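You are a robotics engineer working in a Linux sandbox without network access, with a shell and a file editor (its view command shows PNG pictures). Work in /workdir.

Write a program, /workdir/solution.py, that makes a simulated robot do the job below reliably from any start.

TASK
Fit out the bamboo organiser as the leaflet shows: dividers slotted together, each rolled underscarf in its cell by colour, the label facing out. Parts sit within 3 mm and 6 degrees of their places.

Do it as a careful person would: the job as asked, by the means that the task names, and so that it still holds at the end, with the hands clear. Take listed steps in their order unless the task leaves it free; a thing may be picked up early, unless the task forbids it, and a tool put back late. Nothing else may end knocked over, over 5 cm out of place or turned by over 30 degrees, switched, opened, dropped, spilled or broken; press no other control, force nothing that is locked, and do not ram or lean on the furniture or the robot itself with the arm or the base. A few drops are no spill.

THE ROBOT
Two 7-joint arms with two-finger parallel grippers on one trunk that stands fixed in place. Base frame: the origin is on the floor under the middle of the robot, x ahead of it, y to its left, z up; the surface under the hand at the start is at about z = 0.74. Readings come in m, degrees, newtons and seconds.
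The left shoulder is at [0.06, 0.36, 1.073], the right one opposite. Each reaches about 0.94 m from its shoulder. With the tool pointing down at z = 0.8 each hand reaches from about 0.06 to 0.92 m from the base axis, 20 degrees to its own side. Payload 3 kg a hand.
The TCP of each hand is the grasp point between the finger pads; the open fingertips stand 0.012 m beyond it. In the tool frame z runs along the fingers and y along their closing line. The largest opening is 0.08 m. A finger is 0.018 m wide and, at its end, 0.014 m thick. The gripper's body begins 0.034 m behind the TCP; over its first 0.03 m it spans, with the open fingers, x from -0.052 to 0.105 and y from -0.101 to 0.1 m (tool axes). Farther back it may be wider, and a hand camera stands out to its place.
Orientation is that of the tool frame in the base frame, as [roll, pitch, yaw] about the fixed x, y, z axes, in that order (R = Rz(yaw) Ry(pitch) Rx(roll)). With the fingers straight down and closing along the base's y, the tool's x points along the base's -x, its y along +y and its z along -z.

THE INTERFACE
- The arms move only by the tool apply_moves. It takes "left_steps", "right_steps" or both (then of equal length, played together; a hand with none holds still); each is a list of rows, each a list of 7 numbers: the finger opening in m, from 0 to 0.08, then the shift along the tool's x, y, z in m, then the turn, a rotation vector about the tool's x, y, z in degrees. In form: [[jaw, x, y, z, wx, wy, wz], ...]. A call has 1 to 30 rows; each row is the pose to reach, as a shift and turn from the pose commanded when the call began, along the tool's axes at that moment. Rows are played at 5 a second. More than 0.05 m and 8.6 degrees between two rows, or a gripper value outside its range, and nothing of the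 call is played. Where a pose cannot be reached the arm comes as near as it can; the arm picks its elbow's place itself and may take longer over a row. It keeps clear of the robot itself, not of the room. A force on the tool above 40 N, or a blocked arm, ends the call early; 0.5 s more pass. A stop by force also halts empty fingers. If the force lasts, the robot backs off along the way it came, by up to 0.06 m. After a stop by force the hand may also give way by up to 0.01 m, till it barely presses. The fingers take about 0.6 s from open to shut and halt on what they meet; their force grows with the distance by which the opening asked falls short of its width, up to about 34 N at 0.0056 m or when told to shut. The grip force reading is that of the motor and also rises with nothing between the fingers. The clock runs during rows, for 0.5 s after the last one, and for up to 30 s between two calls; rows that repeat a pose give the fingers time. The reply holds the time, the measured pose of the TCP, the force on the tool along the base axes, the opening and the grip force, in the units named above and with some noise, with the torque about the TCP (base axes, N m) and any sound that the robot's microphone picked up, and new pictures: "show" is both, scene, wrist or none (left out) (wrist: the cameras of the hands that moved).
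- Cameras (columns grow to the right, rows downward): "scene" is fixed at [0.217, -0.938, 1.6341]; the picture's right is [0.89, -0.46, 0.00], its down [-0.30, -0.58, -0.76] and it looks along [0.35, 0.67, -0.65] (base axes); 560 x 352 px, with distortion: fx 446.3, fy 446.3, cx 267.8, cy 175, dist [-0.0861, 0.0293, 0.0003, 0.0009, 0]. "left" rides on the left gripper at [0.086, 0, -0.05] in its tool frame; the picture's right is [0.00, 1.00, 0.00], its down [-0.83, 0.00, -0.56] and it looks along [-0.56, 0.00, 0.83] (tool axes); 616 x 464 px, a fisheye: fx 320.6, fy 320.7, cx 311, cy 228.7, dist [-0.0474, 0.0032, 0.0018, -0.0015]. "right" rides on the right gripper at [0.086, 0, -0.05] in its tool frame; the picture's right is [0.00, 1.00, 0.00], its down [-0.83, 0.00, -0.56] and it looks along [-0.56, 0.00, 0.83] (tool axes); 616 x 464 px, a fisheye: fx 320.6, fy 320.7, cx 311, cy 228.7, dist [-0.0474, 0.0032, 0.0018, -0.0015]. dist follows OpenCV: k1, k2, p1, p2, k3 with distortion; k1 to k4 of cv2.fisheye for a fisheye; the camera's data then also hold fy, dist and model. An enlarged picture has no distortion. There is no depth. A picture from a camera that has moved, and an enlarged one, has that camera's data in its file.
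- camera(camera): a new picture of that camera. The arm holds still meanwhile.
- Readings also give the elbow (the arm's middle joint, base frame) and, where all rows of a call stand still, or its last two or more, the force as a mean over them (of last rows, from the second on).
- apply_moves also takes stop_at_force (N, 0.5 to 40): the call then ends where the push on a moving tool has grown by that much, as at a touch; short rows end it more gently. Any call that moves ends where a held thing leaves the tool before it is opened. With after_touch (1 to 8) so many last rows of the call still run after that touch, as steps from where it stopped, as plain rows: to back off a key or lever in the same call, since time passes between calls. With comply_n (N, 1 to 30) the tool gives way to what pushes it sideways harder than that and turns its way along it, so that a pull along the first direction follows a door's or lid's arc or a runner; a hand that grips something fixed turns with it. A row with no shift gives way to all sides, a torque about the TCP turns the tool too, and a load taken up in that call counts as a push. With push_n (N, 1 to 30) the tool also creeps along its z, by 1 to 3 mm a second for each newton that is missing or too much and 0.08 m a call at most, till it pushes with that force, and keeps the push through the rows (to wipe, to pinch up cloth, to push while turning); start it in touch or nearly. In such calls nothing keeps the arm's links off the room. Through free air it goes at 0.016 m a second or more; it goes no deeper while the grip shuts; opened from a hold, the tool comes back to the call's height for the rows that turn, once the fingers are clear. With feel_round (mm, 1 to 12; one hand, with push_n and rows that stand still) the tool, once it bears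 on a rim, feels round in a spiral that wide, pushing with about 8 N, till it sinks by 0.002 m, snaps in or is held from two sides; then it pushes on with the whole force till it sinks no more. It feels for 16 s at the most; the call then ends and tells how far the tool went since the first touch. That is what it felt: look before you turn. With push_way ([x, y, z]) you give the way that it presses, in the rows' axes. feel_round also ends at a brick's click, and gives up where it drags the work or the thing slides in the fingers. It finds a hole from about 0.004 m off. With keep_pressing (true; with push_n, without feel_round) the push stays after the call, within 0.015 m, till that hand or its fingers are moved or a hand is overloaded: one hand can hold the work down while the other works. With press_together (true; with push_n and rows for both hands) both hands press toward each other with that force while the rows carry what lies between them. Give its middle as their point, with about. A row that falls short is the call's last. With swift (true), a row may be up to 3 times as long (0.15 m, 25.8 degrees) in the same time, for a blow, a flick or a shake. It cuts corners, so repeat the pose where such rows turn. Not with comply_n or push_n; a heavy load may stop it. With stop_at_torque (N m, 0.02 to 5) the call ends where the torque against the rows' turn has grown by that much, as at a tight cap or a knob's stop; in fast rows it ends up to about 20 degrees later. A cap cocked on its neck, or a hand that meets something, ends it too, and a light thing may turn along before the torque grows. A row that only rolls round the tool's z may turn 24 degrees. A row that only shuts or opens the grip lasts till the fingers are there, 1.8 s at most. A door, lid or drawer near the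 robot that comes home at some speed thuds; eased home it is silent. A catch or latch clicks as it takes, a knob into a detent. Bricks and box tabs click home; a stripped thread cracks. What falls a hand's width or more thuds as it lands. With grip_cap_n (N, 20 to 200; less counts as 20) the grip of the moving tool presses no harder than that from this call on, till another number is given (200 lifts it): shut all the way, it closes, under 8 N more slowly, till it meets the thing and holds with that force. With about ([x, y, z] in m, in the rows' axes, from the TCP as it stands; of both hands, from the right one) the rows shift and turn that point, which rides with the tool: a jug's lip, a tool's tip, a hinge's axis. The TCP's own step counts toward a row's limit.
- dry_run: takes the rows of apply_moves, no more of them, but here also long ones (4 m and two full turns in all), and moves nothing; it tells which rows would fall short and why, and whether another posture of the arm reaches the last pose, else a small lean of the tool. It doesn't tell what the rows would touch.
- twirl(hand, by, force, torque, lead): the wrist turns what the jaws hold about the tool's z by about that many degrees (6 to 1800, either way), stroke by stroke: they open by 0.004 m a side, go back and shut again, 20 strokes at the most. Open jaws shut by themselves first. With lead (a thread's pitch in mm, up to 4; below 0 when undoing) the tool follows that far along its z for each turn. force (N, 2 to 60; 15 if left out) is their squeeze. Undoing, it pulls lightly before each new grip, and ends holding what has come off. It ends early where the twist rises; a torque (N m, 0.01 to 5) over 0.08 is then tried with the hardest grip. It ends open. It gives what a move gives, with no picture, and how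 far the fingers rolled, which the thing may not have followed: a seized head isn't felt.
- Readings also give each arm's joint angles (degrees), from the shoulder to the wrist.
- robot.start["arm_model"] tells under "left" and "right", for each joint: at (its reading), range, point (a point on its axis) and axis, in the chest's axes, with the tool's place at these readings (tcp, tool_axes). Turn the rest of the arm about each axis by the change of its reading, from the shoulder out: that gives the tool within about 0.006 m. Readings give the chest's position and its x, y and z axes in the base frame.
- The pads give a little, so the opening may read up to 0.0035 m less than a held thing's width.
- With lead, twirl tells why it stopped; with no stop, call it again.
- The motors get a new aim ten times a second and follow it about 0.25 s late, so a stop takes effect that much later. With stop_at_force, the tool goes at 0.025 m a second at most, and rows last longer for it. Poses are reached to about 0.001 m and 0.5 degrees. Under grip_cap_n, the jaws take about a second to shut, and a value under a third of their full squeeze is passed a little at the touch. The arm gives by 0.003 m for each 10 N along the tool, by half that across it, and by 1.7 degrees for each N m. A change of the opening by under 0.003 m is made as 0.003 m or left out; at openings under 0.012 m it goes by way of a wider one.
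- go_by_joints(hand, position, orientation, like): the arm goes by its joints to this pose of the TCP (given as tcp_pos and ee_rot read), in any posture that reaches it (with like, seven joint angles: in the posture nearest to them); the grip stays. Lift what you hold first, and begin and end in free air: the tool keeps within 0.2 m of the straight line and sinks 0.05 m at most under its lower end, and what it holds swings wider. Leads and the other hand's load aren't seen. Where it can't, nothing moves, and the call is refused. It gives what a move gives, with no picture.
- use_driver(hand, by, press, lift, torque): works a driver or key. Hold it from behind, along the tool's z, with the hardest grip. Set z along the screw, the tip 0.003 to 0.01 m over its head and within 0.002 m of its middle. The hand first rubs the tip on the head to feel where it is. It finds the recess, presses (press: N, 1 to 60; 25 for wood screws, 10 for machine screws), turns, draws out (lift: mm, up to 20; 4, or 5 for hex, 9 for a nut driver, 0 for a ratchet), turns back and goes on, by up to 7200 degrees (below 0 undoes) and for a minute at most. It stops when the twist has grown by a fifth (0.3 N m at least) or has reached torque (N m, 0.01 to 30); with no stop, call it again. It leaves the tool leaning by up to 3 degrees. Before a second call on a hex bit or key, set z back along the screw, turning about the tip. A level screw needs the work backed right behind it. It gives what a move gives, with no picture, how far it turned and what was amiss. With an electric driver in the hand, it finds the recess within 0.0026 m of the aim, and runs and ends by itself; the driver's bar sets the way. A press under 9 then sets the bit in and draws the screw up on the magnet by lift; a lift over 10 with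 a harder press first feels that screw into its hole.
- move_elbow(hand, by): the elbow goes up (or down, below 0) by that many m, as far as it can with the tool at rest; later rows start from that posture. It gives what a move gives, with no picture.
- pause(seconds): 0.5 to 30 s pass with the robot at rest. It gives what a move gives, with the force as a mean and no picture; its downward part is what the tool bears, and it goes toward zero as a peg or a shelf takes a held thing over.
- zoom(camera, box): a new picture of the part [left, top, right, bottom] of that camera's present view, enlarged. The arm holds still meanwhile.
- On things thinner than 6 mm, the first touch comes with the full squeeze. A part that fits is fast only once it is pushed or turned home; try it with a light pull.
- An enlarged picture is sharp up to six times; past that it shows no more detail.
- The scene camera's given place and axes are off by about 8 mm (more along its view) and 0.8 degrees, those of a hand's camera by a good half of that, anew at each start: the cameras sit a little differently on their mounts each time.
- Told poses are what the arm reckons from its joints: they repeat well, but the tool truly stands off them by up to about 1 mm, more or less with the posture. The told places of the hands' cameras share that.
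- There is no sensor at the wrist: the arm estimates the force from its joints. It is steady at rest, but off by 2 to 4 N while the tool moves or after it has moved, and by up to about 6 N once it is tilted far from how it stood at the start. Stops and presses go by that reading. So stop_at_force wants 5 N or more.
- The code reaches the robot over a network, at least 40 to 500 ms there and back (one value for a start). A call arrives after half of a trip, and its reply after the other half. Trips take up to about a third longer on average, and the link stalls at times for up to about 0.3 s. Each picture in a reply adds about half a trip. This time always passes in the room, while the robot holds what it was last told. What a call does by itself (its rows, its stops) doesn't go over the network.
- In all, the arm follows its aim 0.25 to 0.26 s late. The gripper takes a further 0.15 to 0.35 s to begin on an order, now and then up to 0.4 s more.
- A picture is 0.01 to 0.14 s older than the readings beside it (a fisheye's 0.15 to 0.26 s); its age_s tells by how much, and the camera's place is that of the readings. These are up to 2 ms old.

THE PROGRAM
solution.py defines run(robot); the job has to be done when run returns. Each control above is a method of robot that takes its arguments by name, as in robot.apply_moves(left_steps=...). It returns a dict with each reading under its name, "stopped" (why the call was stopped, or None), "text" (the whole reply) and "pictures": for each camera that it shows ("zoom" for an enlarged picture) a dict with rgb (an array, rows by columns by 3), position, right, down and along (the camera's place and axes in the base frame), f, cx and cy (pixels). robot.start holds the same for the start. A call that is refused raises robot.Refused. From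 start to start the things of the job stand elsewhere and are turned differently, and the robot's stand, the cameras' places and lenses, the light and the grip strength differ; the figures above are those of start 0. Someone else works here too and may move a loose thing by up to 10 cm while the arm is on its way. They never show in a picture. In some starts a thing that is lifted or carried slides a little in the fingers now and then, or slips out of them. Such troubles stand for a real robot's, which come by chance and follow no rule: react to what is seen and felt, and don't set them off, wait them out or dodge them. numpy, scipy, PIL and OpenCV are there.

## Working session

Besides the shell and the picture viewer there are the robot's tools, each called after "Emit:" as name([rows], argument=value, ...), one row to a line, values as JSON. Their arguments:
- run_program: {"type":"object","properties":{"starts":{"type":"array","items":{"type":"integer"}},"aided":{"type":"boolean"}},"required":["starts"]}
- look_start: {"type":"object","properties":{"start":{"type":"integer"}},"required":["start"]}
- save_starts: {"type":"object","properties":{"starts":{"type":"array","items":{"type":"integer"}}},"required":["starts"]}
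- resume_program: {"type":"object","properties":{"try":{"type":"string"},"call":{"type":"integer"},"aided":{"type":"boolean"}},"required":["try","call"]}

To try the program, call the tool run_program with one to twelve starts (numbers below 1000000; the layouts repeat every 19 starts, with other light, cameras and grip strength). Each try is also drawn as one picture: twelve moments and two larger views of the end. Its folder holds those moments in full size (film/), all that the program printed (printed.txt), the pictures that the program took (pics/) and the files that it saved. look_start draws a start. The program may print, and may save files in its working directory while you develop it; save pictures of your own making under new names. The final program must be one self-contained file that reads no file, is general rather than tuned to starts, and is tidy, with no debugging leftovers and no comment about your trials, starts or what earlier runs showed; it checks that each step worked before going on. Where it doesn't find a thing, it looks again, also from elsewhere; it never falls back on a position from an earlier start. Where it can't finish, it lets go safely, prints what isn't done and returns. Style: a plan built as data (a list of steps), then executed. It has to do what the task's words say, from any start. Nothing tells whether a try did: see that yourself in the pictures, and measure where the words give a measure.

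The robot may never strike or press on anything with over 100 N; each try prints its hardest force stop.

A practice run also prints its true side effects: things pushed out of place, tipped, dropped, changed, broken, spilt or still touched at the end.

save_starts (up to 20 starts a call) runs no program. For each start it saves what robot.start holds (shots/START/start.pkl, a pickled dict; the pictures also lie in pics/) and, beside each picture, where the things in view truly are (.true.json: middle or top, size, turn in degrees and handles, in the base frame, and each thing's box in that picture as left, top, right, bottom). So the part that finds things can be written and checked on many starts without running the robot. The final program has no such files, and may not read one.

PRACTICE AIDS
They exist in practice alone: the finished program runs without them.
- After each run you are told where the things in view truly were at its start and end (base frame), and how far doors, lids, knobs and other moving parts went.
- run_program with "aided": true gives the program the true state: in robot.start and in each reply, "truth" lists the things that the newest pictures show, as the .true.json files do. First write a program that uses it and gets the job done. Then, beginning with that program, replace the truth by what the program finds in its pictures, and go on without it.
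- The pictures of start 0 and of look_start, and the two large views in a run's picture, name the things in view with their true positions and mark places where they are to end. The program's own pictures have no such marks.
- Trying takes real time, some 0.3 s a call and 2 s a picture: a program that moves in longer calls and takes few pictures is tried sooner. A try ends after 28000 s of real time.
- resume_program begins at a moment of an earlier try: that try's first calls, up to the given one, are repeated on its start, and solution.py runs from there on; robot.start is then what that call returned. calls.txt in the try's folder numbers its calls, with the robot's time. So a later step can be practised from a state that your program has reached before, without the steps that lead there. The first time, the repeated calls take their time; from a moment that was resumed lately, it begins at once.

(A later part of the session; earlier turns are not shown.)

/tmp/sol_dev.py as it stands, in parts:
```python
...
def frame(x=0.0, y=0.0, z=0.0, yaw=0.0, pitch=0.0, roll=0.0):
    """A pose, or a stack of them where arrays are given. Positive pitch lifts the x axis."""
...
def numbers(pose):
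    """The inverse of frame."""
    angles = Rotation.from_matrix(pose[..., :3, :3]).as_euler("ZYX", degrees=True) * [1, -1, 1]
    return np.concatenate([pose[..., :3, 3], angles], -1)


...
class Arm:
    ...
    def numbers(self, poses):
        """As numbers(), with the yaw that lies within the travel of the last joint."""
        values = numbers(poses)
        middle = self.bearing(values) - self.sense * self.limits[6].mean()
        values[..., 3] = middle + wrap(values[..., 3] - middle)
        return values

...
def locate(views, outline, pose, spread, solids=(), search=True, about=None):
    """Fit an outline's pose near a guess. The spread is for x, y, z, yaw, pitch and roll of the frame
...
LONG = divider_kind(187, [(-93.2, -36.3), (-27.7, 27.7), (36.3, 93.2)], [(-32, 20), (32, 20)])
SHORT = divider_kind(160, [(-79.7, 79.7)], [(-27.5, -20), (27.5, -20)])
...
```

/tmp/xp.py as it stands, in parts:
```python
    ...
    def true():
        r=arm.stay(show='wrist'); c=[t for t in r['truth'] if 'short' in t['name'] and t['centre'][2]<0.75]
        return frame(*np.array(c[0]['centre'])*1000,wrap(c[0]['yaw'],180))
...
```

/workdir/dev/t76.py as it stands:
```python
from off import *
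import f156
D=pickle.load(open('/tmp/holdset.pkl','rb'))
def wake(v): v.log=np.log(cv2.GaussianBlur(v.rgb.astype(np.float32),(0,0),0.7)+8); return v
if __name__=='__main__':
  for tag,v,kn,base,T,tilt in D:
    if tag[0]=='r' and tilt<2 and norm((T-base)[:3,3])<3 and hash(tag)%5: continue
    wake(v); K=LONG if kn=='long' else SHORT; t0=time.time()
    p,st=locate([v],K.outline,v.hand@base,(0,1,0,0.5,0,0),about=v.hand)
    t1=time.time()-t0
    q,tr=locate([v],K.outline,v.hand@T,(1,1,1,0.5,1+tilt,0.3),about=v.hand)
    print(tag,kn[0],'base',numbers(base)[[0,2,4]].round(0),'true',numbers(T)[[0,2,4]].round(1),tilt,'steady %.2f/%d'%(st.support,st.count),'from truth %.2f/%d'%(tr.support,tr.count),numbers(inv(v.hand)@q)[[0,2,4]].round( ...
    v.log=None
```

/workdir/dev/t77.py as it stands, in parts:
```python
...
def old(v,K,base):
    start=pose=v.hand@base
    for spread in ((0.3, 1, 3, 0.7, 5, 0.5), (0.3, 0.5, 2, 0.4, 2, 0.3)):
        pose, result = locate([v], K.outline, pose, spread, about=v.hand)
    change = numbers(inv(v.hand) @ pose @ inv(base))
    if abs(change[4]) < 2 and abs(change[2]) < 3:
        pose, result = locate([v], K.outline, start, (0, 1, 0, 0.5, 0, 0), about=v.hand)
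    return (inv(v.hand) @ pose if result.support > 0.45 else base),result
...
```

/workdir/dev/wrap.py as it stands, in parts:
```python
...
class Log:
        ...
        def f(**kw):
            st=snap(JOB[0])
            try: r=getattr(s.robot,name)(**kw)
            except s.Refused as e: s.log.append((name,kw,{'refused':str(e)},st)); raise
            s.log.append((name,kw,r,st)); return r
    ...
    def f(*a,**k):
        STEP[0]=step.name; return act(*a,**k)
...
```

```bash
cd /workdir; cat src/e_things.py; cat src/d_vis.py
```

```text
# ---------------------------------------------------------------- the things

TABLE = 740.0
RIM = 50.0
HOLDER = 36.0
SHADE = np.array([-0.72, -0.77, -0.8])


@dataclass(eq=False)
class Grip:
    """The hand's pose in a part's frame, the width between the pads, how awkward it is, how much deeper
    the fingertips feel for what the part lies on, and how far the shutting fingers turn a leaning plate."""
    pose: np.ndarray
    width: float
    cost: float = 0.0
    deeper: float = 0.0
    askew: float = 0.0

    @property
    def rank(self):
        """Whether the hand comes from the part's top (1), its side (0) or its bottom (-1)."""
        return int(self.pose[2, 2] / 0.8)


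@dataclass(eq=False)
class Kind:
    """A shape. That of a part also has a coarse sketch, marks that show its colour, the turns that leave it
    unchanged, its grips, its play once it is in its place, and how its marks darken when it stands upright."""
    solid: Solid
    outline: Outline
    sketch: Outline = None
    marks: np.ndarray = None
    turns: np.ndarray = None
    grips: list = None
    play: tuple = None
    shade: np.ndarray = 0.0

    def underside(self, pose):
        solid = self.solid.at(pose)
        return (solid.centres[:, 2] - solid.halves @ abs(solid.directions[:, 2])).min()


@dataclass(eq=False)
class Thing:
    """A thing, what it stands in, whether it is known to be at its pose, and the grips that have missed it."""
    name: str
    kind: Kind
    colour: tuple = None
    home: "Thing" = None
    pose: np.ndarray = None
    sure: bool = False
    misses: list = field(default_factory=list)

    @property
    def solid(self):
        return self.kind.solid.at(self.pose)


@dataclass
class Hold:
    """A part with its pose in the hand's frame. Where that is in doubt, the part is better taken anew."""
    part: Thing
    pose: np.ndarray
    width: float
    doubtful: bool = False

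    @property
    def grip(self):
        return Grip(inv(self.pose), self.width)


def plate_sketch(half_length, half_height, slots=()):
    corners = [(i * half_length, 0, j * half_height) for i, j in ((1, 1), (-1, 1), (-1, -1), (1, -1), (1, 1))]
    lines = [*zip(corners, corners[1:]), *(((x, 0, 0), (x, 0, z)) for x, z in slots)]
    return Outline([(a, b, (0, 1, 0), (0, -1, 0), True) for a, b in lines], 9.0)


def divider_kind(length, strips, slots):
    """A divider has a dark strip along its top. It is taken by its faces, best over its middle where it hangs
    level, by a corner where it leans on something, and by its edges where it lies flat."""
    half = length / 2
    edges = [edge for edge in block_edges((-half, half, -2, 2, -15, 18)) if edge[0][0] == edge[1][0] and edge[0][2] < 0]
    edges += [edge for edge in block_edges((5 - half, half - 5, -2, 2, -20, 18))
              if edge[0][0] != edge[1][0] and edge[0][2] < 0]
    for start, end in strips:
        edges += block_edges((start, end, -2.07, 2.07, 18, 20))
    marks = np.array([(x * half, 0, z) for z in (19, 9, -12) for x in (-0.9, -0.6, -0.15, 0.15, 0.6, 0.9)])
    grips = [Grip(frame(x, 0, 15, 0, pitch), 4, abs(pitch) / 5 + x / 10)
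             for x, pitch in product((0, 55), (0, -10, -20, 10))]
    grips += [Grip(frame(x, 0, 22), 4, 8 + x / 10) for x in (0, 55)]
    places = [*product((7 - half, 0, half - 7), (-25, 0)), (7 - half, 25)]
    grips += [Grip(frame(roll=flip) @ frame(x, 0, 13, 0, pitch, askew) @ frame(z=5), 4, 12 + abs(askew) / 4, 0, askew)
              for flip, (x, pitch), askew in product((0, 180), places, (-22, 0, 22))]
    grips += [Grip(frame(x, 12.5 * side, roll=-90 * side), 40, 5, 7) for x in (-60, -15, 15, 60) for side in (-1, 1)]
    return Kind(Solid.blocks((-half, half, -2, 2, -20, 20)), Outline(edges, 3.0), plate_sketch(half, 20, slots), marks,
                frames(0, 0, 0, (0, 180), 0, 0), grips, (0.4, 0.7, 4, 0.4, 3, 0), (marks[:, 2:] < 18) * SHADE)


LONG = divider_kind(187, [(-93.2, -36.3), (-27.7, 27.7), (36.3, 93.2)], [(-32, 20), (32, 20)])
SHORT = divider_kind(160, [(-79.7, 79.7)], [(-27.5, -20), (27.5, -20)])
LABEL_SPANS = (-30, 30, -0.75, 0.75, -23, 23)
LABEL = Kind(Solid.blocks(LABEL_SPANS), Outline(block_edges(LABEL_SPANS, True), 2.0), plate_sketch(30, 23),
             np.array(list(product((-24, -8, 8, 24), [0], (-17, 17)))), frames(0, 0, 0, 0, 0, 0),
             [Grip(frame(yaw=yaw) @ frame(29.5, 0, 24), 1.5) for yaw in (0, 180)], (1.5, 1, 4, 1, 5, 3), SHADE)
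ROLL = Kind(Solid.cylinder(22.5, 68), Outline(cylinder_edges(23.1, 68, 5.1, 40, True)),
            Outline(cylinder_edges(23.5, 68, 3, 12, False), 14.0), np.array(list(product((-9, 9), (-9, 9), (-22, 22)))),
            frames(0, 0, 0, range(0, 360, 10), 0, (0, 180)),
            [*(Grip(frame(0, 0, 27, 0, pitch), 45, abs(pitch) / 10) for pitch in (0, -15, -30, 10, 20, 30)),
             *(Grip(frame(0, 0, 27, 0, pitch), 45, 5) for pitch in (-90, -75, -62, -45, 45, 62, 75, 90)),
             Grip(frame(pitch=90), 45), Grip(frame(roll=90), 68, 3)], (3, 3, 0, 0, 0, 0))
BOX = Kind(Solid.blocks((-102, 102, -88.5, 88.5, 0, 8), (-35, 35, -94, -88, 9, HOLDER),
                        (-102, 102, -88.5, -80.5, 0, RIM), (-102, 102, 80.5, 88.5, 0, RIM),
                        (-102, -94, -88.5, 88.5, 0, RIM), (94, 102, -88.5, 88.5, 0, RIM)),
           Outline(rectangle_edges(102, 88.5, RIM) + rectangle_edges(94, 80.5, RIM)))

RACK_SLOTS = {"first long divider": (LONG, frame(0, 76, 25)), "second long divider": (LONG, frame(0, 38, 25)),
              "first short divider": (SHORT, frame(0, 0, 25)), "second short divider": (SHORT, frame(0, -38, 25)),
              "label": (LABEL, frame(0, -76, 28))}
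RACK = Kind(Solid.blocks((-25, 25, -92, 92, 0, 5), (-25, 25, -92, -78, 0, 17), (-25, 25, 79, 92, 0, 17),
                         *((-25, 25, y + 3, y + 35, 0, 17) for y in (-76, -38, 0, 38))),
            Outline(rectangle_edges(25, 92, 17)))

SHEET_LEAN = frame(pitch=-26.8)
SHEET = Kind(Solid(transform(SHEET_LEAN, [[0, 0, 150]]) + [90, 0, 0], np.array([[100.0, 216, 155]]),
                   np.array([[1, 0, 0], [0, 1, 0], SHEET_LEAN[:3, 2]])),
             Outline(moved_edges(drawn_edges([(0, 210, 297), (0, 210, 0), (0, -210, 0), (0, -210, 297)], [-1, 0, 0]),
                                 SHEET_LEAN), 6.0))

COLOURS = {"white": (0.49, 0.61, 0.56), "tan": (0.40, 0.39, 0.18), "brown": (-0.21, -0.33, -0.48),
           "pink": (0.42, 0.30, 0.31), "red": (0.18, -0.38, -0.36), "purple": (-0.13, -0.22, 0.13),
           "green": (-0.32, 0.04, -0.24), "blue": (-0.36, -0.07, 0.23), "black": (-0.47, -0.34, -0.34)}
STRIP, BAMBOO, GREY, CARD = (-0.75, -0.8, -0.92), (0.2, 0.1, -0.26), (0.38, 0.46, 0.42), (0.6, 0.66, 0.58)
PLATE_COLOURS = {LONG: [STRIP] * 6 + [BAMBOO] * 12, SHORT: [STRIP] * 6 + [GREY] * 12, LABEL: CARD}
ROLL_RIM = Outline(drawn_edges(ring(22, 0), UP))
ROLL_END = np.array([(x, y, 33.0) for x, y in product(range(-15, 16, 3), repeat=2) if x * x + y * y < 260])

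CELLS = {55: ("green", "blue", "black"), 0: ("pink", "red", "purple"), -55: ("white", "tan", "brown")}
LEAFLET = {"second long divider": frame(0, 27.5, 28), "first long divider": frame(0, -27.5, 28),
           "second short divider": frame(32, 0, 28, 90), "first short divider": frame(-32, 0, 28, 90),
           **{f"{colour} roll": frame(x, y, 42) for y, row in CELLS.items() for x, colour in zip((-64, 0, 64), row)},
           "label": frame(0, -90.3, 35)}


def line(length):
    return Outline(drawn_edges([(0, -length / 2, 0), (0, length / 2, 0)], UP))


# ---------------------------------------------------------------- seeing

class Outline:
    """Sample points on a shape's edges, each with its direction and the normals of the two faces there.

    A crease shows when either face is turned to the eye, any other edge only as a contour.
    """

    def __init__(self, edges, spacing=4.0):
        self.edges, rows = edges, []
        for a, b, first, second, crease in edges:
            a, b = np.array(a, float), np.array(b, float)
            count = max(1, round(norm(b - a) / spacing)) if norm(b - a) > 4.5 or spacing > 3 else 3
            for share in (np.arange(count) + 0.5) / count:
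                rows.append([a + share * (b - a), unit(b - a), first, second, [crease] * 3])
        rows = np.array(rows, float)
        self.points, self.ways, self.normals, self.crease = rows[:, 0], rows[:, 1], rows[:, 2:4], rows[:, 4, 0] > 0

    def shown(self, eye):
        first, second = ((normals * (eye - self.points)).sum(-1) > 0 for normals in np.swapaxes(self.normals, 0, 1))
        return np.where(self.crease, first | second, first != second)


def block_edges(spans, crease=False):
    edges, axes = [], np.eye(3)
    for k, i, j in product(range(3), (0, 1), (0, 1)):
        u, v = (k + 1) % 3, (k + 2) % 3
        corner = axes[u] * spans[2 * u + i] + axes[v] * spans[2 * v + j]
        edges.append((corner + axes[k] * spans[2 * k], corner + axes[k] * spans[2 * k + 1],
                      axes[u] * (2 * i - 1), axes[v] * (2 * j - 1), crease))
    return edges


def drawn_edges(corners, normal):
    return [(a, b, normal, normal, True) for a, b in zip(corners, corners[1:])]


def moved_edges(edges, pose):
    return [(*transform(pose, [a, b]), pose[:3, :3] @ first, pose[:3, :3] @ second, crease)
            for a, b, first, second, crease in edges]


def rectangle_edges(half_x, half_y, z):
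    return drawn_edges([(i * half_x, j * half_y, z) for i, j in ((1, 1), (-1, 1), (-1, -1), (1, -1), (1, 1))], UP)


def ring(radius, z, sides=40):
    turn = np.linspace(0, 2 * np.pi, sides + 1)
    return np.c_[radius * np.cos(turn), radius * np.sin(turn), np.full(sides + 1, z)]


def cylinder_edges(radius, height, bevel, sides, crease):
    """The sides and both shoulders of a cylinder with bevelled ends; the upper one may be a crease."""
    corners, shoulder = ring(1, 0, sides), UP * (height / 2 - bevel)
    facets, edges = unit(corners[1:] + corners[:-1]), []
    for a, b, out, following in zip(corners * radius, corners[1:] * radius, facets, np.roll(facets, -1, 0)):
        edges += [(a + shoulder, b + shoulder, out, unit(out + UP), crease),
                  (a - shoulder, b - shoulder, out, unit(out - UP), False),
                  (b - shoulder, b + shoulder, out, following, False)]
    return edges


class View:
    """A hand camera's picture with the pose that it was taken from."""

    def __init__(self, picture, arm):
        self.arm, self.hand = arm, arm.pose
        u, _, v = np.linalg.svd(np.array([picture["right"], picture["down"], picture["along"]]).T)
        self.told = frame(*transform(self.hand, CAMERA_IN_HAND))
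        self.told[:3, :3] = u @ v
        self.focal = np.array([picture["f"], picture.get("fy", picture["f"])])
        self.centre = np.array([picture["cx"], picture["cy"]])
        self.lens = np.r_[np.asarray(picture["dist"])[::-1], 1.0]
        self.log = np.log(cv2.GaussianBlur(picture["rgb"].astype(np.float32), (0, 0), 0.7) + 8)
        self.gripper = hand_solid(arm.width, whole=False).at(self.hand)
        self.masked = None

    @property
    def camera(self):
        return self.told @ frame(*self.arm.mount)

    def pixels(self, points):
        """Where points given in the camera's frame appear."""
        across = np.maximum(norm(points[..., :2], axis=-1), 1e-9)
        angle = np.minimum(np.arctan2(across, points[..., 2]), 1.3)
        radius = angle * np.polyval(self.lens, angle ** 2)
        return points[..., :2] * (radius / across)[..., None] * self.focal + self.centre

    def project(self, points):
        return self.pixels(transform(inv(self.camera), points))

    def rays(self, pixels):
        flat = (pixels - self.centre) / self.focal
        angle = radius = norm(flat, axis=-1, keepdims=True).clip(1e-9, 1.15)
        for _ in range(6):
            angle = radius / np.polyval(self.lens, angle ** 2)
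        return np.concatenate([unit(flat) * np.sin(angle), np.cos(angle)], -1) @ self.camera[:3, :3].T

    def grid(self):
        """The middles of the picture's blocks of four by four pixels."""
        return np.mgrid[1.5:self.log.shape[1]:4, 1.5:self.log.shape[0]:4].T

    def clear(self, pixels):
        """Which pixels lie within the lens's circle and beside the hand itself."""
        if self.masked is None or not np.array_equal(self.masked[0], self.arm.mount):
            grid, eye = self.grid(), self.camera[:3, 3]
            free = ~self.gripper.hides(eye + 200 * self.rays(grid.reshape(-1, 2)), eye, 1.0).reshape(grid.shape[:2])
            free &= norm(grid - self.centre, axis=-1) < 300
            free = cv2.erode(free.astype(np.uint8), np.ones((3, 3)), borderValue=0)
            self.masked = self.arm.mount.copy(), free > 0
        free = self.masked[1]
        return free[(pixels[..., 1] // 4).astype(int).clip(0, free.shape[0] - 1),
                    (pixels[..., 0] // 4).astype(int).clip(0, free.shape[1] - 1)]

    def sees(self, points, solids=()):
        seen = self.clear(self.project(points))
        near = ~seen & (norm(points - self.hand[:3, 3], axis=1) < 45)
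        if near.any():
            seen[near] = ~self.gripper.hides(points[near], self.camera[:3, 3], -0.6)
        for solid in solids:
            if seen.any():
                seen[seen] = ~solid.hides(points[seen], self.camera[:3, 3], 0.7)
        return seen

    def sample(self, pixels):
        """The picture's logarithm at these pixels."""
        flat = pixels.reshape(-1, 2).astype(np.float32)
        rows = np.pad(flat, ((0, -len(flat) % 1024 + 1024), (0, 0))).reshape(-1, 1024, 2)
        values = cv2.remap(self.log, rows, None, cv2.INTER_LINEAR, borderMode=cv2.BORDER_REPLICATE)
        return values.reshape(-1, 3)[:len(flat)].reshape(pixels.shape[:-1] + (3,))

    def profiles(self, pixels, normals, reach):
        """The strength of edges that lie across each normal, at every half pixel out to the reach."""
        offsets = np.arange(-2 * reach, 2 * reach + 1)[:, None, None] / 2
        along = np.arange(-2.0, 3.0)[:, None] * (normals[:, ::-1] * [-1, 1])[:, None, None]
        strips = np.exp(self.sample(pixels[:, None, None] + offsets * normals[:, None, None] + along)).mean(2)
        slopes = gaussian_filter1d(strips, 1.0, axis=1, order=1)
        return 2 * norm(slopes / gaussian_filter1d(strips, 10.0, axis=1), axis=2)


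def views_by(arm, views):
    return [view for view in views if view.arm is arm]


def saturate(strength):
    return strength / (strength + 0.07)


def edge_field(picture):
    """Each pixel's edge as a complex number: its strength, at twice its angle from the rows toward the columns."""
    slope = cv2.Sobel(picture, cv2.CV_32F, 1, 0) + 1j * cv2.Sobel(picture, cv2.CV_32F, 0, 1)
    doubled = -(slope ** 2).sum(-1) / 16
    return np.exp(1j * np.angle(doubled)) * saturate(np.sqrt(abs(doubled))) ** 2


def smoothed(picture, width):
    return gaussian_filter1d(gaussian_filter1d(picture, width, axis=0), width, axis=1)


@dataclass
class Fit:
    shift: np.ndarray
    support: float
    count: int
    error: np.ndarray


def fit(views, outline, relative, spread, solids=(), search=True):
    """Find the shift for which the outline lies on the edges in the pictures.

    relative(shift, view) is the outline's pose in the view's camera frame, and spread is how far
    each number of the shift may be expected to be off. Support is the share of the edges found.
    """
    spread = np.asarray(spread, float)
    free = np.flatnonzero(spread)
    shift = np.zeros(len(spread))

    def measure(reach=None):
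        parts = []
        for view in views:
            pose = relative(shift, view)
            chosen = outline.shown(inv(pose)[:3, 3])
            chosen[chosen] = view.sees(transform(view.camera @ pose, outline.points[chosen]), solids)
            points = outline.points[chosen]
            pixels = view.pixels(transform(pose, points))
            ways = unit(view.pixels(transform(pose, points + 0.2 * outline.ways[chosen])) - pixels)
            normals = ways[:, ::-1] * [-1, 1]
            slopes = [((view.pixels(transform(relative(shift + 0.01 * nudge, view), points)) - pixels) * normals).sum(1)
                      for nudge in np.diag(spread)[free]]
            parts.append((view, pixels, normals, 100 * np.transpose(slopes)))
        slopes = np.vstack([part[3] for part in parts])
        if len(slopes) < 6:
            return slopes, None
        reach = reach or int(np.clip(2.5 * np.percentile(norm(slopes, axis=1), 97), 4, 45))
        return slopes, np.vstack([view.profiles(pixels, normals, reach) for view, pixels, normals, _ in parts])

    for width in (1.0, 0.25) if search else ():
        slopes, profiles = measure(None if width == 1 else 8)
        if profiles is not None:
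            shift[free] += best_shift(saturate(profiles), slopes * width) * width * spread[free]
    for _ in range(3):
        slopes, profiles = measure(4)
        if profiles is None:
            return Fit(shift, 0.0, 0, spread)
        offsets, strengths = nearest_peaks(profiles)
        step, prior = np.zeros(len(free)), shift[free] / spread[free]
        for scale in (1.0, 0.6, 0.4, 0.4):
            weights = saturate(strengths) ** 2 / (1 + ((offsets - slopes @ step) / scale) ** 2) ** 2
            information = slopes.T @ (weights[:, None] * slopes) + np.eye(len(free))
            step = np.linalg.solve(information, slopes.T @ (weights * offsets) - prior)
        shift[free] += step * spread[free]
    found = (abs(offsets - slopes @ step) < 0.9) * np.clip(strengths / 0.06 - 0.3, 0, 1)
    error = spread.copy()
    error[free] *= np.sqrt(np.diag(inv(information)))
    return Fit(shift, float(found.mean()), len(found), error)


def best_shift(profiles, slopes):
    """Search ever more narrowly for the shift that puts the most edge strength under the samples."""
    random = np.random.default_rng(0)
    keep = random.permutation(len(slopes))[:400]
    profiles, slopes = profiles[keep], slopes[keep]
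    middle, size = profiles.shape[1] // 2, slopes.shape[1]
    weights = norm(slopes, axis=1) / norm(slopes, axis=1).sum()
    typical = weights @ norm(slopes, axis=1)
    trials = np.vstack([np.zeros(size), 1.2 * random.standard_normal((2500, size))])
    for width in (0.3, 0.15, 0.08, 0.04, 0.02):
        smooth = gaussian_filter1d(profiles, max(0.5, width * typical), axis=1)
        smooth -= gaussian_filter1d(profiles, 6 + 2 * width * typical, axis=1)
        smooth[:, [0, -1]] = 0
        columns = np.rint(middle + 2 * trials @ slopes.T).astype(int).clip(0, 2 * middle)
        scores = smooth[np.arange(len(slopes)), columns] @ weights * (1 - 0.01 * (trials ** 2).sum(1))
        best = trials[np.argsort(-scores)[:40]]
        trials = np.vstack([best, np.repeat(best, 30, 0) + 0.7 * width * random.standard_normal((1200, size))])
    return best[0]


def nearest_peaks(profiles):
    """For each profile, the offset in pixels and the strength of the edge that lies nearest its middle."""
    offsets = (np.arange(profiles.shape[1]) - profiles.shape[1] // 2)[1:-1] / 2
    left, here, right = profiles[:, :-2], profiles[:, 1:-1], profiles[:, 2:]
    peaks = here * ((here > left) & (here >= right))
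    rows, best = np.arange(len(here)), np.argmax(saturate(peaks) * np.exp(-offsets ** 2 / 5), 1)
    fine = (left - right)[rows, best] / np.minimum((left + right - 2 * here)[rows, best], -1e-9)
    return offsets[best] + fine.clip(-1, 1) / 4, peaks[rows, best]


def locate(views, outline, pose, spread, solids=(), search=True, about=None):
    """Fit an outline's pose near a guess. The spread is for x, y, z, yaw, pitch and roll of the frame
    given as about; by default that has the base's axes and lies at the guess."""
    about = frame(*pose[:3, 3]) if about is None else about
    rest = inv(about) @ pose
    result = fit(views, outline, lambda shift, view: inv(view.camera) @ about @ frame(*shift) @ rest,
                 spread, solids, search)
    return about @ frame(*result.shift) @ rest, result


def colour_at(view, points, solids=()):
    """The typical colour at these points as logarithms, or None where most of them are hidden."""
    seen = view.sees(points, solids)
    return np.median(view.sample(view.project(points[seen])), 0) - view.arm.tint if seen.mean() > 0.5 else None


def colour_distance(a, b):
    """How unlike two colours are; brightness counts for less than hue."""
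    brighter = (a - b).mean(-1, keepdims=True)
    return norm(a - b - 0.86 * brighter, axis=-1)


class Level:
    """The pictures laid onto a level plane, where the edges that lie at its height agree."""

    STEP = 2.0

    def __init__(self, views, height, area):
        self.height, self.corner = height, np.array([area[0], area[2]], float)
        grid = np.moveaxis(np.mgrid[area[0]:area[1]:self.STEP, area[2]:area[3]:self.STEP], 0, -1)
        self.points = np.dstack([grid, np.full(grid.shape[:2], height)])
        edges, weight = 0, 0.5
        for view in views:
            pixels = view.project(self.points)
            steep = unit(view.camera[:3, 3] - self.points)[..., 2]
            seen = view.clear(pixels) * np.clip(4 * steep - 1.4, 0, 1)
            edges, weight = edges + seen * edge_field(view.sample(pixels)), weight + seen
        self.edges = smoothed(edges / weight, 0.7)

    def find(self, outline, yaws, count=1, apart=30.0):
        """The best places for an outline's level edges at this height, as (score, x, y, yaw)."""
        top = abs(outline.points[:, 2] - outline.points[:, 2].max()) < 3
        top &= abs(outline.ways[:, 2]) < 0.1
        border = int(norm(outline.points[top, :2], axis=1).max() / self.STEP)
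        shape = [cv2.getOptimalDFTSize(n + border) for n in self.edges.shape]
        spectrum = fft2(self.edges.astype(np.complex64), shape)
        scores = []
        for yaw in yaws:
            turn = frame(yaw=yaw)
            cells = np.rint(transform(turn, outline.points[top])[:, :2] / self.STEP).astype(int)
            ways = transform(turn, outline.ways[top])
            stencil = np.zeros(shape, np.complex64)
            np.add.at(stencil, tuple((cells % shape).T), (ways[:, 1] + 1j * ways[:, 0]) ** 2 / top.sum())
            scores.append(ifft2(spectrum * np.conj(fft2(stencil))).real[:self.edges.shape[0], :self.edges.shape[1]])
        best, turn = np.max(scores, 0), np.argmax(scores, 0)
        peaks = np.argwhere((best == maximum_filter(best, int(2 * apart / self.STEP) + 1)) & (best > 0.02))
        places = [(float(best[i, j]), *self.points[i, j, :2], yaws[turn[i, j]]) for i, j in peaks]
        return sorted(places, reverse=True)[:count]
```

```bash
cd /workdir; cat src/h_move.py; cat dev/t78.py; cat dev/f156.py; cat dev/ed.py; cat dev/wrap.py; cat dev/judge2.py
```

```text
# ---------------------------------------------------------------- finding the way

CARRY_HEIGHT = 832.0
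BACK_OFF = 50.0
APPROACH, RELEASE = 16.0, 10.0
ELBOW_ROOM = 150.0
DETOUR = 10.0


def raised(pose, by):
    return frame(z=by) @ pose


@dataclass
class Way:
    """An arm and grip for a part, and the hand's pose at the end of a leg. That ends at the "goal", at a
    free "spot", with the part "dragged" along, or in the air, from where another way goes on."""
    cost: float
    hand: np.ndarray = None
    part: Thing = None
    arm: Arm = None
    grip: Grip = None
    then: "str | Way" = None


def cheapest(ways):
    return min(ways, key=lambda way: way.cost, default=Way(np.inf))


class Planner:
    """Chooses stances, viewpoints and routes that keep clear of everything on the table."""

    def __init__(self, table):
        self.table, self.ceiling = table, []

    def gaps(self, arm, poses):
        """The least gap of the hand and its load at each pose."""
        obstacles = self.table.fixtures + self.ceiling + self.table.solids(arm.held and arm.held.part)
        obstacles += [hand_solid(other.width).at(other.pose) for other in self.table.arms if other is not arm]
        gaps = hand_solid(arm.held.width if arm.held else max(arm.jaw, arm.width)).gaps(poses, obstacles)
        return np.minimum(gaps, arm.held.part.kind.solid.gaps(poses @ arm.held.pose, obstacles)) if arm.held else gaps

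    def route(self, arm, goal):
        """The stops of a clear way to the goal, or None."""
        ways = sorted(product((0, 900, 960, 1030), (0, 60, 130, 220)), key=lambda way: max(way[0], 860) + way[1])
        for margin, back, (height, pull) in product((15, 6), (0, 100), ways):
            ends = arm.pose, goal @ frame(z=back)
            stops = [frame(-pull, 0, max(0, height - pose[2, 3])) @ pose for pose in ends] + [goal]
            path = np.array([arm.pose, *arm.path(stops, 15, 6)])
            gaps = self.gaps(arm, path)
            steps = np.r_[0, np.cumsum(norm(np.diff(path[:, :3, 3], axis=0), axis=1))] / 8
            needed = np.minimum(margin, np.minimum(gaps[0] + steps, gaps[-1] + steps[-1] - steps)) - 1.5
            if (gaps >= needed).all() and arm.posture(path[1:])[1].min() > 3:
                return [stop for before, stop in zip([arm.pose] + stops, stops) if not np.allclose(before, stop)]
        return None

    def travel(self, arm, goal):
        stops = self.route(arm, goal)
        if stops is None:
            raise Setback(f"there is no clear way for the {arm.side} hand")
        if stops:
            arm.sweep(*stops)

    def look_at(self, arm, target, bearing, lean, distance):
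        """A view of the target from as near to the given direction and distance as the arm can come."""
        changes = np.array(list(product(range(-90, 91, 15), range(-24, 17, 8), (0, 30, 70))), float)
        changes = changes[np.argsort(abs(changes) @ [1 / 15, 1 / 8, 1 / 40])]
        bearings, leans, distances = (changes + [bearing, lean, distance]).T
        poses = frame(yaw=bearings, pitch=leans - 22)
        poses[:, :3, 3] = target + frame(yaw=bearings, pitch=leans)[:, :3, 2] * distances[:, None]
        poses = poses @ frame(*-CAMERA_IN_HAND)
        for pose in poses[(self.gaps(arm, poses) > 15) & (arm.posture(poses)[1] > 10) & (leans > -3)][:12]:
            stops = self.route(arm, pose)
            if stops:
                arm.sweep(*stops)
                return [arm.look()]
        return []

    def stance(self, arm, part, grip, poses, opened, others=()):
        """The cost of the easiest hand pose that holds the part by the grip at one of the poses, and that pose."""
        poses = (poses[:, None] @ part.kind.turns).reshape(-1, 4, 4)
        hands = poses @ grip.pose
        level = hands[:, 2, 2] > 0.45
        if not level.any():
            return np.inf, None
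        poses, hands = poses[level], hands[level]
        lift = max(0, CARRY_HEIGHT - part.kind.underside(poses[0]))
        stages = np.concatenate([hands, hands @ frame(z=BACK_OFF / 2), hands @ frame(z=BACK_OFF), raised(hands, lift)])
        obstacles = [*self.table.fixtures, *self.table.solids(part), *others]
        gaps = hand_solid(min(WIDEST, grip.width + opened)).gaps(stages, obstacles).reshape(4, -1).min(0)
        across = -hands[:, 1, 3] * np.sign(arm.rest[1, 3])
        room, fits = np.full(len(hands), -1.0), (gaps > 1) & (across < 280) & (hands[:, 1, 3] > -500)
        if fits.any():
            room[fits] = arm.posture(stages[np.tile(fits, 4)])[1].reshape(4, -1).min(0)
        twist = abs(arm.numbers(hands)[:, 3] - arm.bearing(hands[:, :3, 3]))
        costs = 25 / np.maximum(gaps - 0.5, 0.5) + 35 / np.maximum(room - 3.5, 0.5) + twist / 200
        costs += np.interp(across, (130, 245, 280), (0, 6, 30)) + np.interp(hands[:, 2, 2], (0.45, 0.6), (20, 0))
        costs[room <= 4] = np.inf
        return costs.min() + grip.cost + DETOUR * part.misses.count(grip), hands[costs.argmin()]

    def holds(self, part, pose, opened):
        """The ways in which the arms can hold the part at the pose."""
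        ways = [Way(*self.stance(arm, part, grip, pose[None], opened), part, arm, grip)
                for arm, grip in product(self.table.arms, part.kind.grips)]
        return [way for way in ways if way.cost < np.inf]

    def starts(self, part):
        if holder := self.table.holder(part):
            return [Way(0.0, holder.pose, part, holder, holder.held.grip)]
        return self.holds(part, part.pose, APPROACH)

    def to_poses(self, starts, poses, then, further_cost=0.0):
        stances = [self.stance(start.arm, start.part, start.grip, poses, RELEASE) for start in starts if len(poses)]
        return cheapest(replace(start, cost=start.cost + cost + further_cost, hand=hand, then=then)
                        for start, (cost, hand) in zip(starts, stances))

    def to_other_hand(self, start, end):
        """The hands meet in the air, each leaning to its own side."""
        lean = -45 * np.sign(start.arm.rest[1, 3])
        hands = np.concatenate(frames((520, 620), 0, 1000, 0, 0, lean)[:, None] @ frame(yaw=(0, 90, 180, 270)))
        ways = []
        for hand, room in zip(hands, start.arm.posture(hands)[1]):
            if room > 8:
                giver = hand_solid(start.grip.width + APPROACH).at(hand)
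                offered = hand @ inv(start.grip.pose)
                cost, _ = self.stance(end.arm, end.part, end.grip, offered[None], APPROACH, [giver])
                ways.append(replace(start, cost=start.cost + 35 / room + cost + end.cost, hand=hand, then=end))
        return cheapest(ways)

    def to_goal(self, starts, goal):
        """The best next leg for a part: straight to the goal, over to the other hand, or to a free spot."""
        part, held = starts[0].part, starts[0].arm.held
        direct = [replace(start, cost=10 * DETOUR) for start in starts] if held and held.doubtful else starts
        best = self.to_poses([start for start in direct if start.grip.rank == 1], goal[None], "goal")
        if best.cost < 2 * DETOUR or part.kind is LABEL:
            return best
        ends = [end for end in self.holds(part, goal, RELEASE) if end.grip.rank == 1 and not end.grip.askew]
        halfways = [Way(3 * DETOUR, None, part, arm, grip)
                    for arm, grip in product(self.table.arms, part.kind.grips) if grip.deeper]
        for start, end in sorted(product(direct, ends + halfways), key=lambda pair: pair[0].cost + pair[1].cost):
            rights_it = end.grip.rank == start.grip.rank + 1 and start.arm is not end.arm
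            if rights_it and start.cost + end.cost + 5 < best.cost:
                best = cheapest([best, self.to_other_hand(start, end)])
        for turned, detour in ((frame(), DETOUR), (frame(roll=90), 4 * DETOUR)):
            further_cost = detour + cheapest(ends).cost
            if best.cost > cheapest(starts).cost + further_cost:
                best = cheapest([best, self.to_poses(starts, self.free_spots(part, turned), "spot", further_cost)])
        return best

    def drags(self, part):
        """Straight pulls under the shut fingertips that bring a lying divider to where a hand has room at it,
        or else nearer to the robot. It may brush what stands beside it."""
        obstacles = self.table.fixtures[1:] + self.table.solids(part)
        spot, pulls = frame(*part.pose[:2, 3], TABLE + 2, numbers(part.pose)[3]), []
        for length, way in product((50, 100, 160), ring(1, 0, 24)[:-1]):
            shifts = frame(*np.linspace(0, length, 10) * way[:, None])
            end = shifts[-1] @ spot @ frame(roll=90)
            gaps = part.kind.solid.gaps(shifts @ part.pose, obstacles, 60)
            brushing = max(0, min(0, gaps[0]) - gaps.min())
            if brushing < 15 and end[0, 3] > 400:
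                stuck = not self.holds(part, end, APPROACH)
                if not stuck or way[0] < -0.5:
                    pulls.append((4 * brushing + (100 - length / 5 if stuck else length / 5 - gaps[-1]), way, shifts))
        presses = spot @ frames((-60, 0, 60), 0, 2, range(0, 360, 15), (0, -7, -15, -30, 15), (0, -7, 7, -15, 15))
        presses = presses @ frame(*(np.sign(presses[:, 2, :3].round(3)) * [9, 14, 12]).T)
        presses = presses[hand_solid(0).gaps(presses, obstacles, 10) > 1]
        arm = self.table.nearer_arm(spot[:2, 3])
        for _, way, shifts in sorted(pulls, key=lambda pull: pull[0]) if len(presses) else ():
            paths = shifts @ (frame(*-8 * way) @ presses)[:, None]
            gaps = hand_solid(0).gaps(paths.reshape(-1, 4, 4), obstacles, 10).reshape(len(paths), -1).min(1)
            order = np.argsort(presses[:, :3, 3] @ way / 6 - gaps, kind="stable")
            for path in paths[order[gaps[order] > 3][:30]]:
                if arm.posture(np.concatenate([path, raised(path, 100)]))[1].min() > 10:
                    yield Way(0.0, path[-1], part, arm, Grip(inv(part.pose) @ path[0], 0), "dragged")

    def ways(self, part, goal):
        """Legs toward the goal. Where no hand has room at the part, it is dragged out or one beside it is set aside."""
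        def distance(other):
            return norm((other.pose - part.pose)[:2, 3])

        others = [other for other in self.table.parts.values()
                  if other is not part and other.home is not self.table.box and other.kind is not LABEL]
        aside = [other for other in others if self.table.holder(other)]
        if not aside and (starts := self.starts(part)):
            yield self.to_goal(starts, goal)
        if not aside and not self.table.holder(part):
            if part.kind in (LONG, SHORT) and abs(part.pose[2, 1]) > 0.7:
                yield from self.drags(part)
            aside = [other for other in sorted(others, key=distance) if distance(other) < ELBOW_ROOM]
        for other in aside:
            yield self.to_poses(self.starts(other), self.free_spots(other, frame(), part), "spot")

    def free_spots(self, part, turned, away_from=None):
        """The handiest poses for the part on the free table between the arms."""
        poses = frames(range(400, 681, 40), range(-200, 241, 40), TABLE - part.kind.underside(turned), 0, 0, 0) @ turned
        if away_from:
            poses = poses[norm((poses - away_from.pose)[:, :2, 3], axis=1) > ELBOW_ROOM + 10]
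        gaps = part.kind.solid.gaps(poses, self.table.fixtures[1:] + self.table.solids(part), 100)
        order = np.argsort(norm(poses[:, :2, 3] - [500, 0], axis=1) / 6 - gaps)
        return poses[order[gaps[order] > 20][:6]]

    @contextmanager
    def keeping_above(self, height):
        """Meanwhile, routes keep over this height, whatever may stand on the table."""
        self.ceiling = [Solid.blocks((150, 1400, -1200, 900, TABLE, height))]
        try:
            yield
        finally:
            self.ceiling = []


from t77 import *
def one(d):
    tag,v,kn,base,T,tilt=d; wake(v); K=LONG if kn=='long' else SHORT; t0=time.time()
    def fitted(pose,spread): return locate([v],K.outline,pose,spread,about=v.hand)
    F=[fitted(g,(0,1,1,0.5,0,0)) for g in v.hand@frame(z=-np.arange(0,17,2.))@base]
    t=time.time()-t0
    S=[f[1].support for f in F]; k=int(np.argmax(np.array(S)+np.r_[0.1,np.zeros(len(S)-1)]))
    b2=inv(v.hand)@F[k][0] if k else base
    o=old(v,K,base)[0]; n=old(v,K,b2)[0]; v.log=None
    return tag,kn,base,T,tilt,S,k,b2,o,n,t
if __name__=='__main__':
    R=Pool(2).map(one,D,4)
    for tag,kn,base,T,tilt,S,k,b2,o,n,t in R:
        E=lambda p:(numbers(p)-numbers(T))[[0,2,4]].round(1)
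        true=(numbers(T)-numbers(base))[[0,2,4]].round(1)
        if abs(true[2])<7 and (k or abs(true[1])>2.5 or abs(E(n)[1:]).max()>2+tilt):
            print(tag,kn[0],'%.0f'%base[0,3],'true change',true,tilt,np.round(S,2),'z',E(b2)[1],'old',E(o),'new',E(n))
    print(np.mean([r[-1] for r in R]))
from off import *
import json
f='/workdir/runs/048_start156'
P=pics(f)
ref={}
for i in P:
    job,v=at(f,i)
    if i>32: ref.setdefault(v.arm.side,(inv(v.hand)@v.told,v.arm.mount))
job,_=at(f,33)
class FA:
    def __init__(s,side,pose,width): s.side,s.pose,s.width,s.mount,s.tint=side,pose,width,ref[side][1],np.zeros(3)
def view(name,width):
    d=json.load(open(f'/workdir/runs/047_start156/pics/{name}.json')); d['rgb']=np.array(Image.open(f'/workdir/runs/047_start156/pics/{name}.png').convert('RGB'))
    side=name.split('_')[1]; C=frame(*np.array(d['position'])*1000); u,_,w=np.linalg.svd(np.array([d['right'],d['down'],d['along']]).T); C[:3,:3]=u@w
    v=View(d,FA(side,C@inv(ref[side][0]),width)); v.rgb=d['rgb']; return v
if __name__=='__main__':
  cross=Outline([e for e in LONG.outline.edges if e[0][0]==e[1][0]],3.0)
  for name in('043_left','157_left','205_left'):
    v=view(name,20); g=v.hand@frame(z=-50)@frame(15.5,0,-15)
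    print(name,numbers(g))
    for dx in range(-12,13,3):
        p,r=locate([v],LONG.outline,g@frame(dx),(1,1,.3,1,0,0),about=g)
        q,r2=locate([v],cross,p,(.7,0,0,0,0,0),about=p)
        print('  ',dx,numbers(inv(g)@p),'%.2f'%r.support,'cross %.2f %d'%(r2.support,r2.count),numbers(inv(g)@q)[0].round(1))
    p,r=locate([v],LONG.outline,g,(2.5,2.5,.3,1,0,0)); print('  as program',numbers(inv(g)@p),r.support)
def sub(p,a,b):
    p='/workdir/src/'+p; s=open(p).read(); assert s.count(a)==1,(p,a,s.count(a)); open(p,'w').write(s.replace(a,b))
def between(p,a,b,new):
    p='/workdir/src/'+p; s=open(p).read(); i=s.index(a); j=s.index(b,i+1) if b else len(s); open(p,'w').write(s[:i]+new+s[j:])


# ======== development wrapper
import pickle, time, traceback, base64, builtins
JOB=[None]; RESUME=None
def snap(job):
    if job is None or not hasattr(job,'table'): return None
    T=job.table
    return dict(arms={a.side:(a.mount,a.tint,a.elbow_limit,a.jaw,a.held and (a.held.part.name,a.held.pose.copy(),a.held.width)) for a in job.arms},
        things={t.name:(t.pose,t.sure,t.home and t.home.name) for t in [T.box,T.rack,*T.parts.values()]},
        fix=[(f.centres,f.halves,f.directions) for f in T.fixtures], step=STEP[0])
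def restore(job,s):
    T=job.table; by={t.name:t for t in [T.box,T.rack,*T.parts.values()]}
    for n,(p,su,h) in s['things'].items(): by[n].pose,by[n].sure,by[n].home=p,su,by.get(h)
    T.fixtures=[Solid(*f) for f in s['fix']]
    for a in job.arms:
        a.mount,a.tint,a.elbow_limit,a.jaw,h=s['arms'][a.side]
        a.held=h and Hold(by[h[0]],h[1],h[2])
STEP=[None]; NOTES=[]; ROBOT=[None]
def note(*a): NOTES.append('#%d '%(len(ROBOT[0].log)-1)+' '.join(map(str,a)))
class Log:
    def __init__(s, robot):
        s.robot=robot; s.start=robot.start; s.Refused=robot.Refused; s.log=[('start',{},robot.start,None)]
    def __getattr__(s, name):
        def f(**kw):
            st=snap(JOB[0])
            try: r=getattr(s.robot,name)(**kw)
            except s.Refused as e: s.log.append((name,kw,{'refused':str(e)},st)); raise
            s.log.append((name,kw,r,st)); return r
        return f
_init=Job.__init__
def _new_init(self,robot):
    if RESUME and not robot.start.get('pictures',{}).get('left') or RESUME and not robot.start['pictures'].get('right') or RESUME and 'arm_model' not in robot.start:
        robot.start={**RESUME['start'],**robot.start,'pictures':RESUME['start']['pictures']}
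    _init(self,robot); JOB[0]=self
    if RESUME: restore(self,RESUME['state']); self.views=[]
Job.__init__=_new_init
def _traced(step):
    act=step.action
    def f(*a,**k):
        STEP[0]=step.name; return act(*a,**k)
    step.action=f
for _s in PLAN: _traced(_s)
_run=run
def run(robot):
    robot=ROBOT[0]=Log(robot); global print
    print=lambda *a,**k: builtins.print('#%d'%(len(robot.log)-1),*a,**k)
    if RESUME: del PLAN[:[s.name for s in PLAN].index(RESUME['state']['step'])]
    t0=time.time()
    try: _run(robot)
    finally:
        print('cpu',round(time.process_time()),'real',round(time.time()-t0))
        open('notes.txt','w').write('\n'.join(NOTES)+'\n')
        pickle.dump(robot.log,open('log.pkl','wb'))
# paste: start, box x y yaw, then x y of: long, short, long, short, label, nine rolls (mm)
import sys,numpy as np
P=dict(white=(-64,-55),tan=(0,-55),brown=(64,-55),pink=(-64,0),red=(0,0),purple=(64,0),green=(-64,55),blue=(0,55),black=(64,55))
for l in sys.stdin:
    v=np.array(l.split(),float); n=int(v[0]); b=v[1:3]; q=v[4:].reshape(-1,2)
    r=q[5:]; T=np.array(list(P.values()),float)
    A=np.r_[q[:4],r]-b; a0=np.radians(v[3]); best=None
    for a in a0+np.radians(np.arange(-.5,.51,.1)):
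        R=np.array([[np.cos(a),-np.sin(a)],[np.sin(a),np.cos(a)]]); u=(q-b)@R-[0,3]
        G=np.array([(0,27.5*np.sign(u[0,1])),(32*np.sign(u[1,0]),0),(0,27.5*np.sign(u[2,1])),(32*np.sign(u[3,0]),0),(0,-90.3),*T])
        e=np.linalg.norm(u-G,axis=1)
        if best is None or (e**2).sum()<(best**2).sum(): best=e
    print(n,'dividers %.1f label %.1f rolls'%(best[:4].max(),best[4]),best[5:].round(1))
```

```bash
cd /workdir/dev; cat t77.py | head -60; ls -la /tmp/holdset.pkl; cat off.py
```

```text
from t76 import *
from multiprocessing import Pool
def old(v,K,base):
    start=pose=v.hand@base
    for spread in ((0.3, 1, 3, 0.7, 5, 0.5), (0.3, 0.5, 2, 0.4, 2, 0.3)):
        pose, result = locate([v], K.outline, pose, spread, about=v.hand)
    change = numbers(inv(v.hand) @ pose @ inv(base))
    if abs(change[4]) < 2 and abs(change[2]) < 3:
        pose, result = locate([v], K.outline, start, (0, 1, 0, 0.5, 0, 0), about=v.hand)
    return (inv(v.hand) @ pose if result.support > 0.45 else base),result
def one(d):
    tag,v,kn,base,T,tilt=d; wake(v); K=LONG if kn=='long' else SHORT; t0=time.time()
    def fitted(pose,spread): return locate([v],K.outline,pose,spread,about=v.hand)
    p,st=fitted(v.hand@base,(0,1,0,0.5,0,0))
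    G=v.hand@frame(z=-9)@frames(0,0,0,0,range(-30,31,10),0)[:,None]@frames(0,0,(9,4,-1,-6),0,0,0)@inv(v.hand)@p
    F=sorted((fitted(g,(2,0.7,2.5,0.4,4,0.3)) for g in G.reshape(-1,4,4)),key=lambda f:-f[1].support)
    F2=sorted((fitted(f[0],(1,0.4,1.5,0.3,1.5,0.3)) for f in F[:4]),key=lambda f:-f[1].support)
    t=time.time()-t0
    o=old(v,K,base); v.log=None
    return tag,kn,base,T,tilt,(inv(v.hand)@p,st),[(inv(v.hand)@a,b) for a,b in F2],o,t
if __name__=='__main__':
    R=Pool(2).map(one,D,4); pickle.dump(R,open('/tmp/R77.pkl','wb'))
    for tag,kn,base,T,tilt,(p,st),F2,(o,ores),t in R:
        e=(numbers(F2[0][0])-numbers(T))[[0,2,4]]; eo=(numbers(o)-numbers(T))[[0,2,4]]
        if abs(e[0])>1.8 or abs(e[1])>2 or abs(e[2])>2+tilt:
            print(tag,kn[0],'true',numbers(T)[[0,2,4]].round(1),tilt,'steady %.2f'%st.support,'old',eo.round(1),*['| %s %.2f/%d'%((numbers(a)-numbers(T))[[0,2,4]].round(0),b.support,b.count) for a,b in F2])
    print(np.mean([r[-1] for r in R]))
-rw-r--r-- 1 agent agent 156340962 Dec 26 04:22 /tmp/holdset.pkl
import sys,pickle,numpy as np,glob,time,types,os
sys.path.insert(0,'/workdir')
src=''.join(open(f).read() for f in sorted(glob.glob('/workdir/src/[a-z]_*.py')))
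open('/tmp/sol_dev.py','w').write(src+'\ndef note(*a): pass\n')
sys.path.insert(0,'/tmp')
from sol_dev import *
from PIL import Image,ImageDraw
np.set_printoptions(precision=2,suppress=True,linewidth=200)
class Rb:
    class Refused(Exception): pass
def load(folder):
    L=pickle.load(open(folder+'/log.pkl','rb'))
    rb=Rb(); rb.start=L[0][2]; link=Link(rb); A={s:Arm(link,s) for s in('left','right')}
    V={'left':[],'right':[]}; truth={}
    for i,e in enumerate(L):
        r=e[2]
        if 'left_tcp_pos' in r: link.readings=r
        for t in r.get('truth',[]): truth[(t['name'],tuple(t['centre']))]=t
        for s in A:
            if s in r.get('pictures',{}):
                v=View(r['pictures'][s],A[s]); v.rgb=r['pictures'][s]['rgb']; v.pic=r['pictures'][s]; v.i=i; v.truth=r.get('truth'); V[s].append(v)
    return link,A,V,list(truth.values())
def tpose(t):
    T=frame(*np.array(t['centre'])*1000,t['yaw'])
    return T@frame(0,3.0,-25) if 'bamboo' in t['name'] else T
def draw(v,items,scale=1,gain=1.0):
    im=Image.fromarray((v.rgb*float(gain)).clip(0,255).astype(np.uint8)).resize((int(616*scale),int(464*scale)),Image.LANCZOS); d=ImageDraw.Draw(im)
    for k,(o,T) in enumerate(items):
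        c=o.shown((inv(T)@v.camera)[:3,3]); P=transform(T,o.points[c]); P=P[v.sees(P)]
        for u in (v.project(P)+.5)*scale: d.point(tuple(u),fill=[(0,255,0),(255,0,255),(0,255,255)][k%3])
    return im
def mont(ims,cols=3,out='/tmp/m.png'):
    w=max(i.width for i in ims);h=max(i.height for i in ims)
    M=Image.new('RGB',(w*cols,h*((len(ims)+cols-1)//cols)))
    for k,i in enumerate(ims): M.paste(i,((k%cols)*w,(k//cols)*h))
    M.save(out)
def surveys():
    d={}
    for f in sorted(glob.glob('/workdir/runs/0[01][0-9]_start*')):
        n=int(f.split('start')[1])
        if 38<=n<=56 and int(f.split('/')[-1][:3])<=12: d[n]=f
    return d
def calibrated(only=None):
    cal=pickle.load(open('/workdir/dev/cal.pkl','rb'))
    for n,f in sorted(surveys().items()):
        if only and n not in only: continue
        link,A,V,truth=load(f)
        for s in A: A[s].mount=cal[n][s][0]
        yield n,A,V,truth,cal[n]['left'][1]
def at(folder,i,_c={}):
    """Job state and view of log entry i."""
    if folder not in _c: _c.clear(); _c[folder]=pickle.load(open(folder+'/log.pkl','rb'))
    L=_c[folder]; rb=Rb(); rb.start=L[0][2]
    st=L[i][3]
    job=Job.__new__(Job); link=Link(rb); job.left,job.right=job.arms=Arm(link,'left'),Arm(link,'right'); T=job.table=Table(job.arms); job.planner=Planner(T); job.views=[]
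    by={t.name:t for t in [T.box,T.rack,*T.parts.values()]}
    for n,(p,su,h) in st['things'].items(): by[n].pose,by[n].sure,by[n].home=p,su,by.get(h)
    T.fixtures=[Solid(*f) for f in st['fix']]
    for a in job.arms:
        a.mount,a.tint,a.elbow_limit,a.jaw,h=st['arms'][a.side]; a.held=h and Hold(by[h[0]],h[1],h[2])
    r=L[i][2]; link.readings=r; v=None
    for a in job.arms:
        if a.side in r.get('pictures',{}):
            v=View(r['pictures'][a.side],a); v.rgb=r['pictures'][a.side]['rgb']; v.truth=r.get('truth'); v.i=i
    return job,v
def pics(folder):
    L=pickle.load(open(folder+'/log.pkl','rb'))
    return [i for i,e in enumerate(L) if i and e[2].get('pictures')]
```

```bash
cd /workdir/dev; cat > t79.py <<'E'
from t77 import *
def one(d):
    tag,v,kn,base,T,tilt=d; wake(v); K=LONG if kn=='long' else SHORT
    def fitted(pose,spread): return locate([v],K.outline,pose,spread,about=v.hand)
    F=[fitted(g,(0,1,1,0.5,0,0)) for g in v.hand@frame(z=-np.arange(4,17,2.))@base]
    k=int(np.argmax([f[1].support for f in F]))
    o=old(v,K,base); n=old(v,K,inv(v.hand)@F[k][0]); v.log=None
    return tag,kn,base,T,tilt,o,n
if __name__=='__main__':
    R=Pool(2).map(one,D,4); pickle.dump(R,open('/tmp/R79.pkl','wb'))
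    for bonus in (9,0.2,0.15,0.1,0.05,0):
        bad=[]
        for tag,kn,base,T,tilt,o,n in R:
            p=n[0] if n[1].support>max(o[1].support+bonus,0.45) else o[0]
            e=(numbers(p)-numbers(T))[[0,2,4]]; true=(numbers(T)-numbers(base))[[0,2,4]]
            if abs(true[2])<7 and (abs(e[1])>3.5 or abs(e[2])>2.5+tilt): bad.append((tag,true.round(0),e.round(0),round(o[1].support,2),round(n[1].support,2)))
        print(bonus,len(bad),len(R))
        if bonus in(0.1,): 
            for b in bad: print('  ',*b)
E
time python t79.py
```

```text
9 30 182
0.2 21 182
0.15 17 182
0.1 14 182
   x145/73 [ -4. -16.  -4.] [4. 9. 6.] 0.7 0.65
   x145/831 [ -3. -13.   0.] [ 5. 10.  7.] 0.53 0.63
   x145/834 [ -4. -13.  -0.] [ 6. 10.  7.] 0.57 0.58
   x149/48 [ -0. -10.  -1.] [ 2. -1.  5.] 0.61 0.59
   x149/61 [ -0. -10.   1.] [1. 4. 3.] 0.7 0.77
   x149/71 [-1. -6.  0.] [2. 2. 3.] 0.68 0.66
   x149/73 [-2. -6.  0.] [3. 3. 3.] 0.69 0.74
   x149/114 [  7. -14.  -2.] [-7.  4.  2.] 0.42 0.61
   x152/72 [-1. -7.  6.] [ 1. -5. -6.] 0.55 0.69
   x152/85 [-2. -6.  2.] [3. 2. 4.] 0.76 0.76
   x156/70 [  0. -12.   2.] [-0. -4. -2.] 0.63 0.82
   r115/57 [ 0.  0. -0.] [-1. -4. -1.] 0.81 0.74
   r119/38 [ -1. -10.   0.] [ 0. 12. -2.] 0.62 0.55
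   r119/85 [ 2. -0.  0.] [ -0. -15.   3.] 0.64 0.74
0.05 15 182
0 19 182
real	1m3.542s
user	2m4.630s
sys	0m0.912s
```

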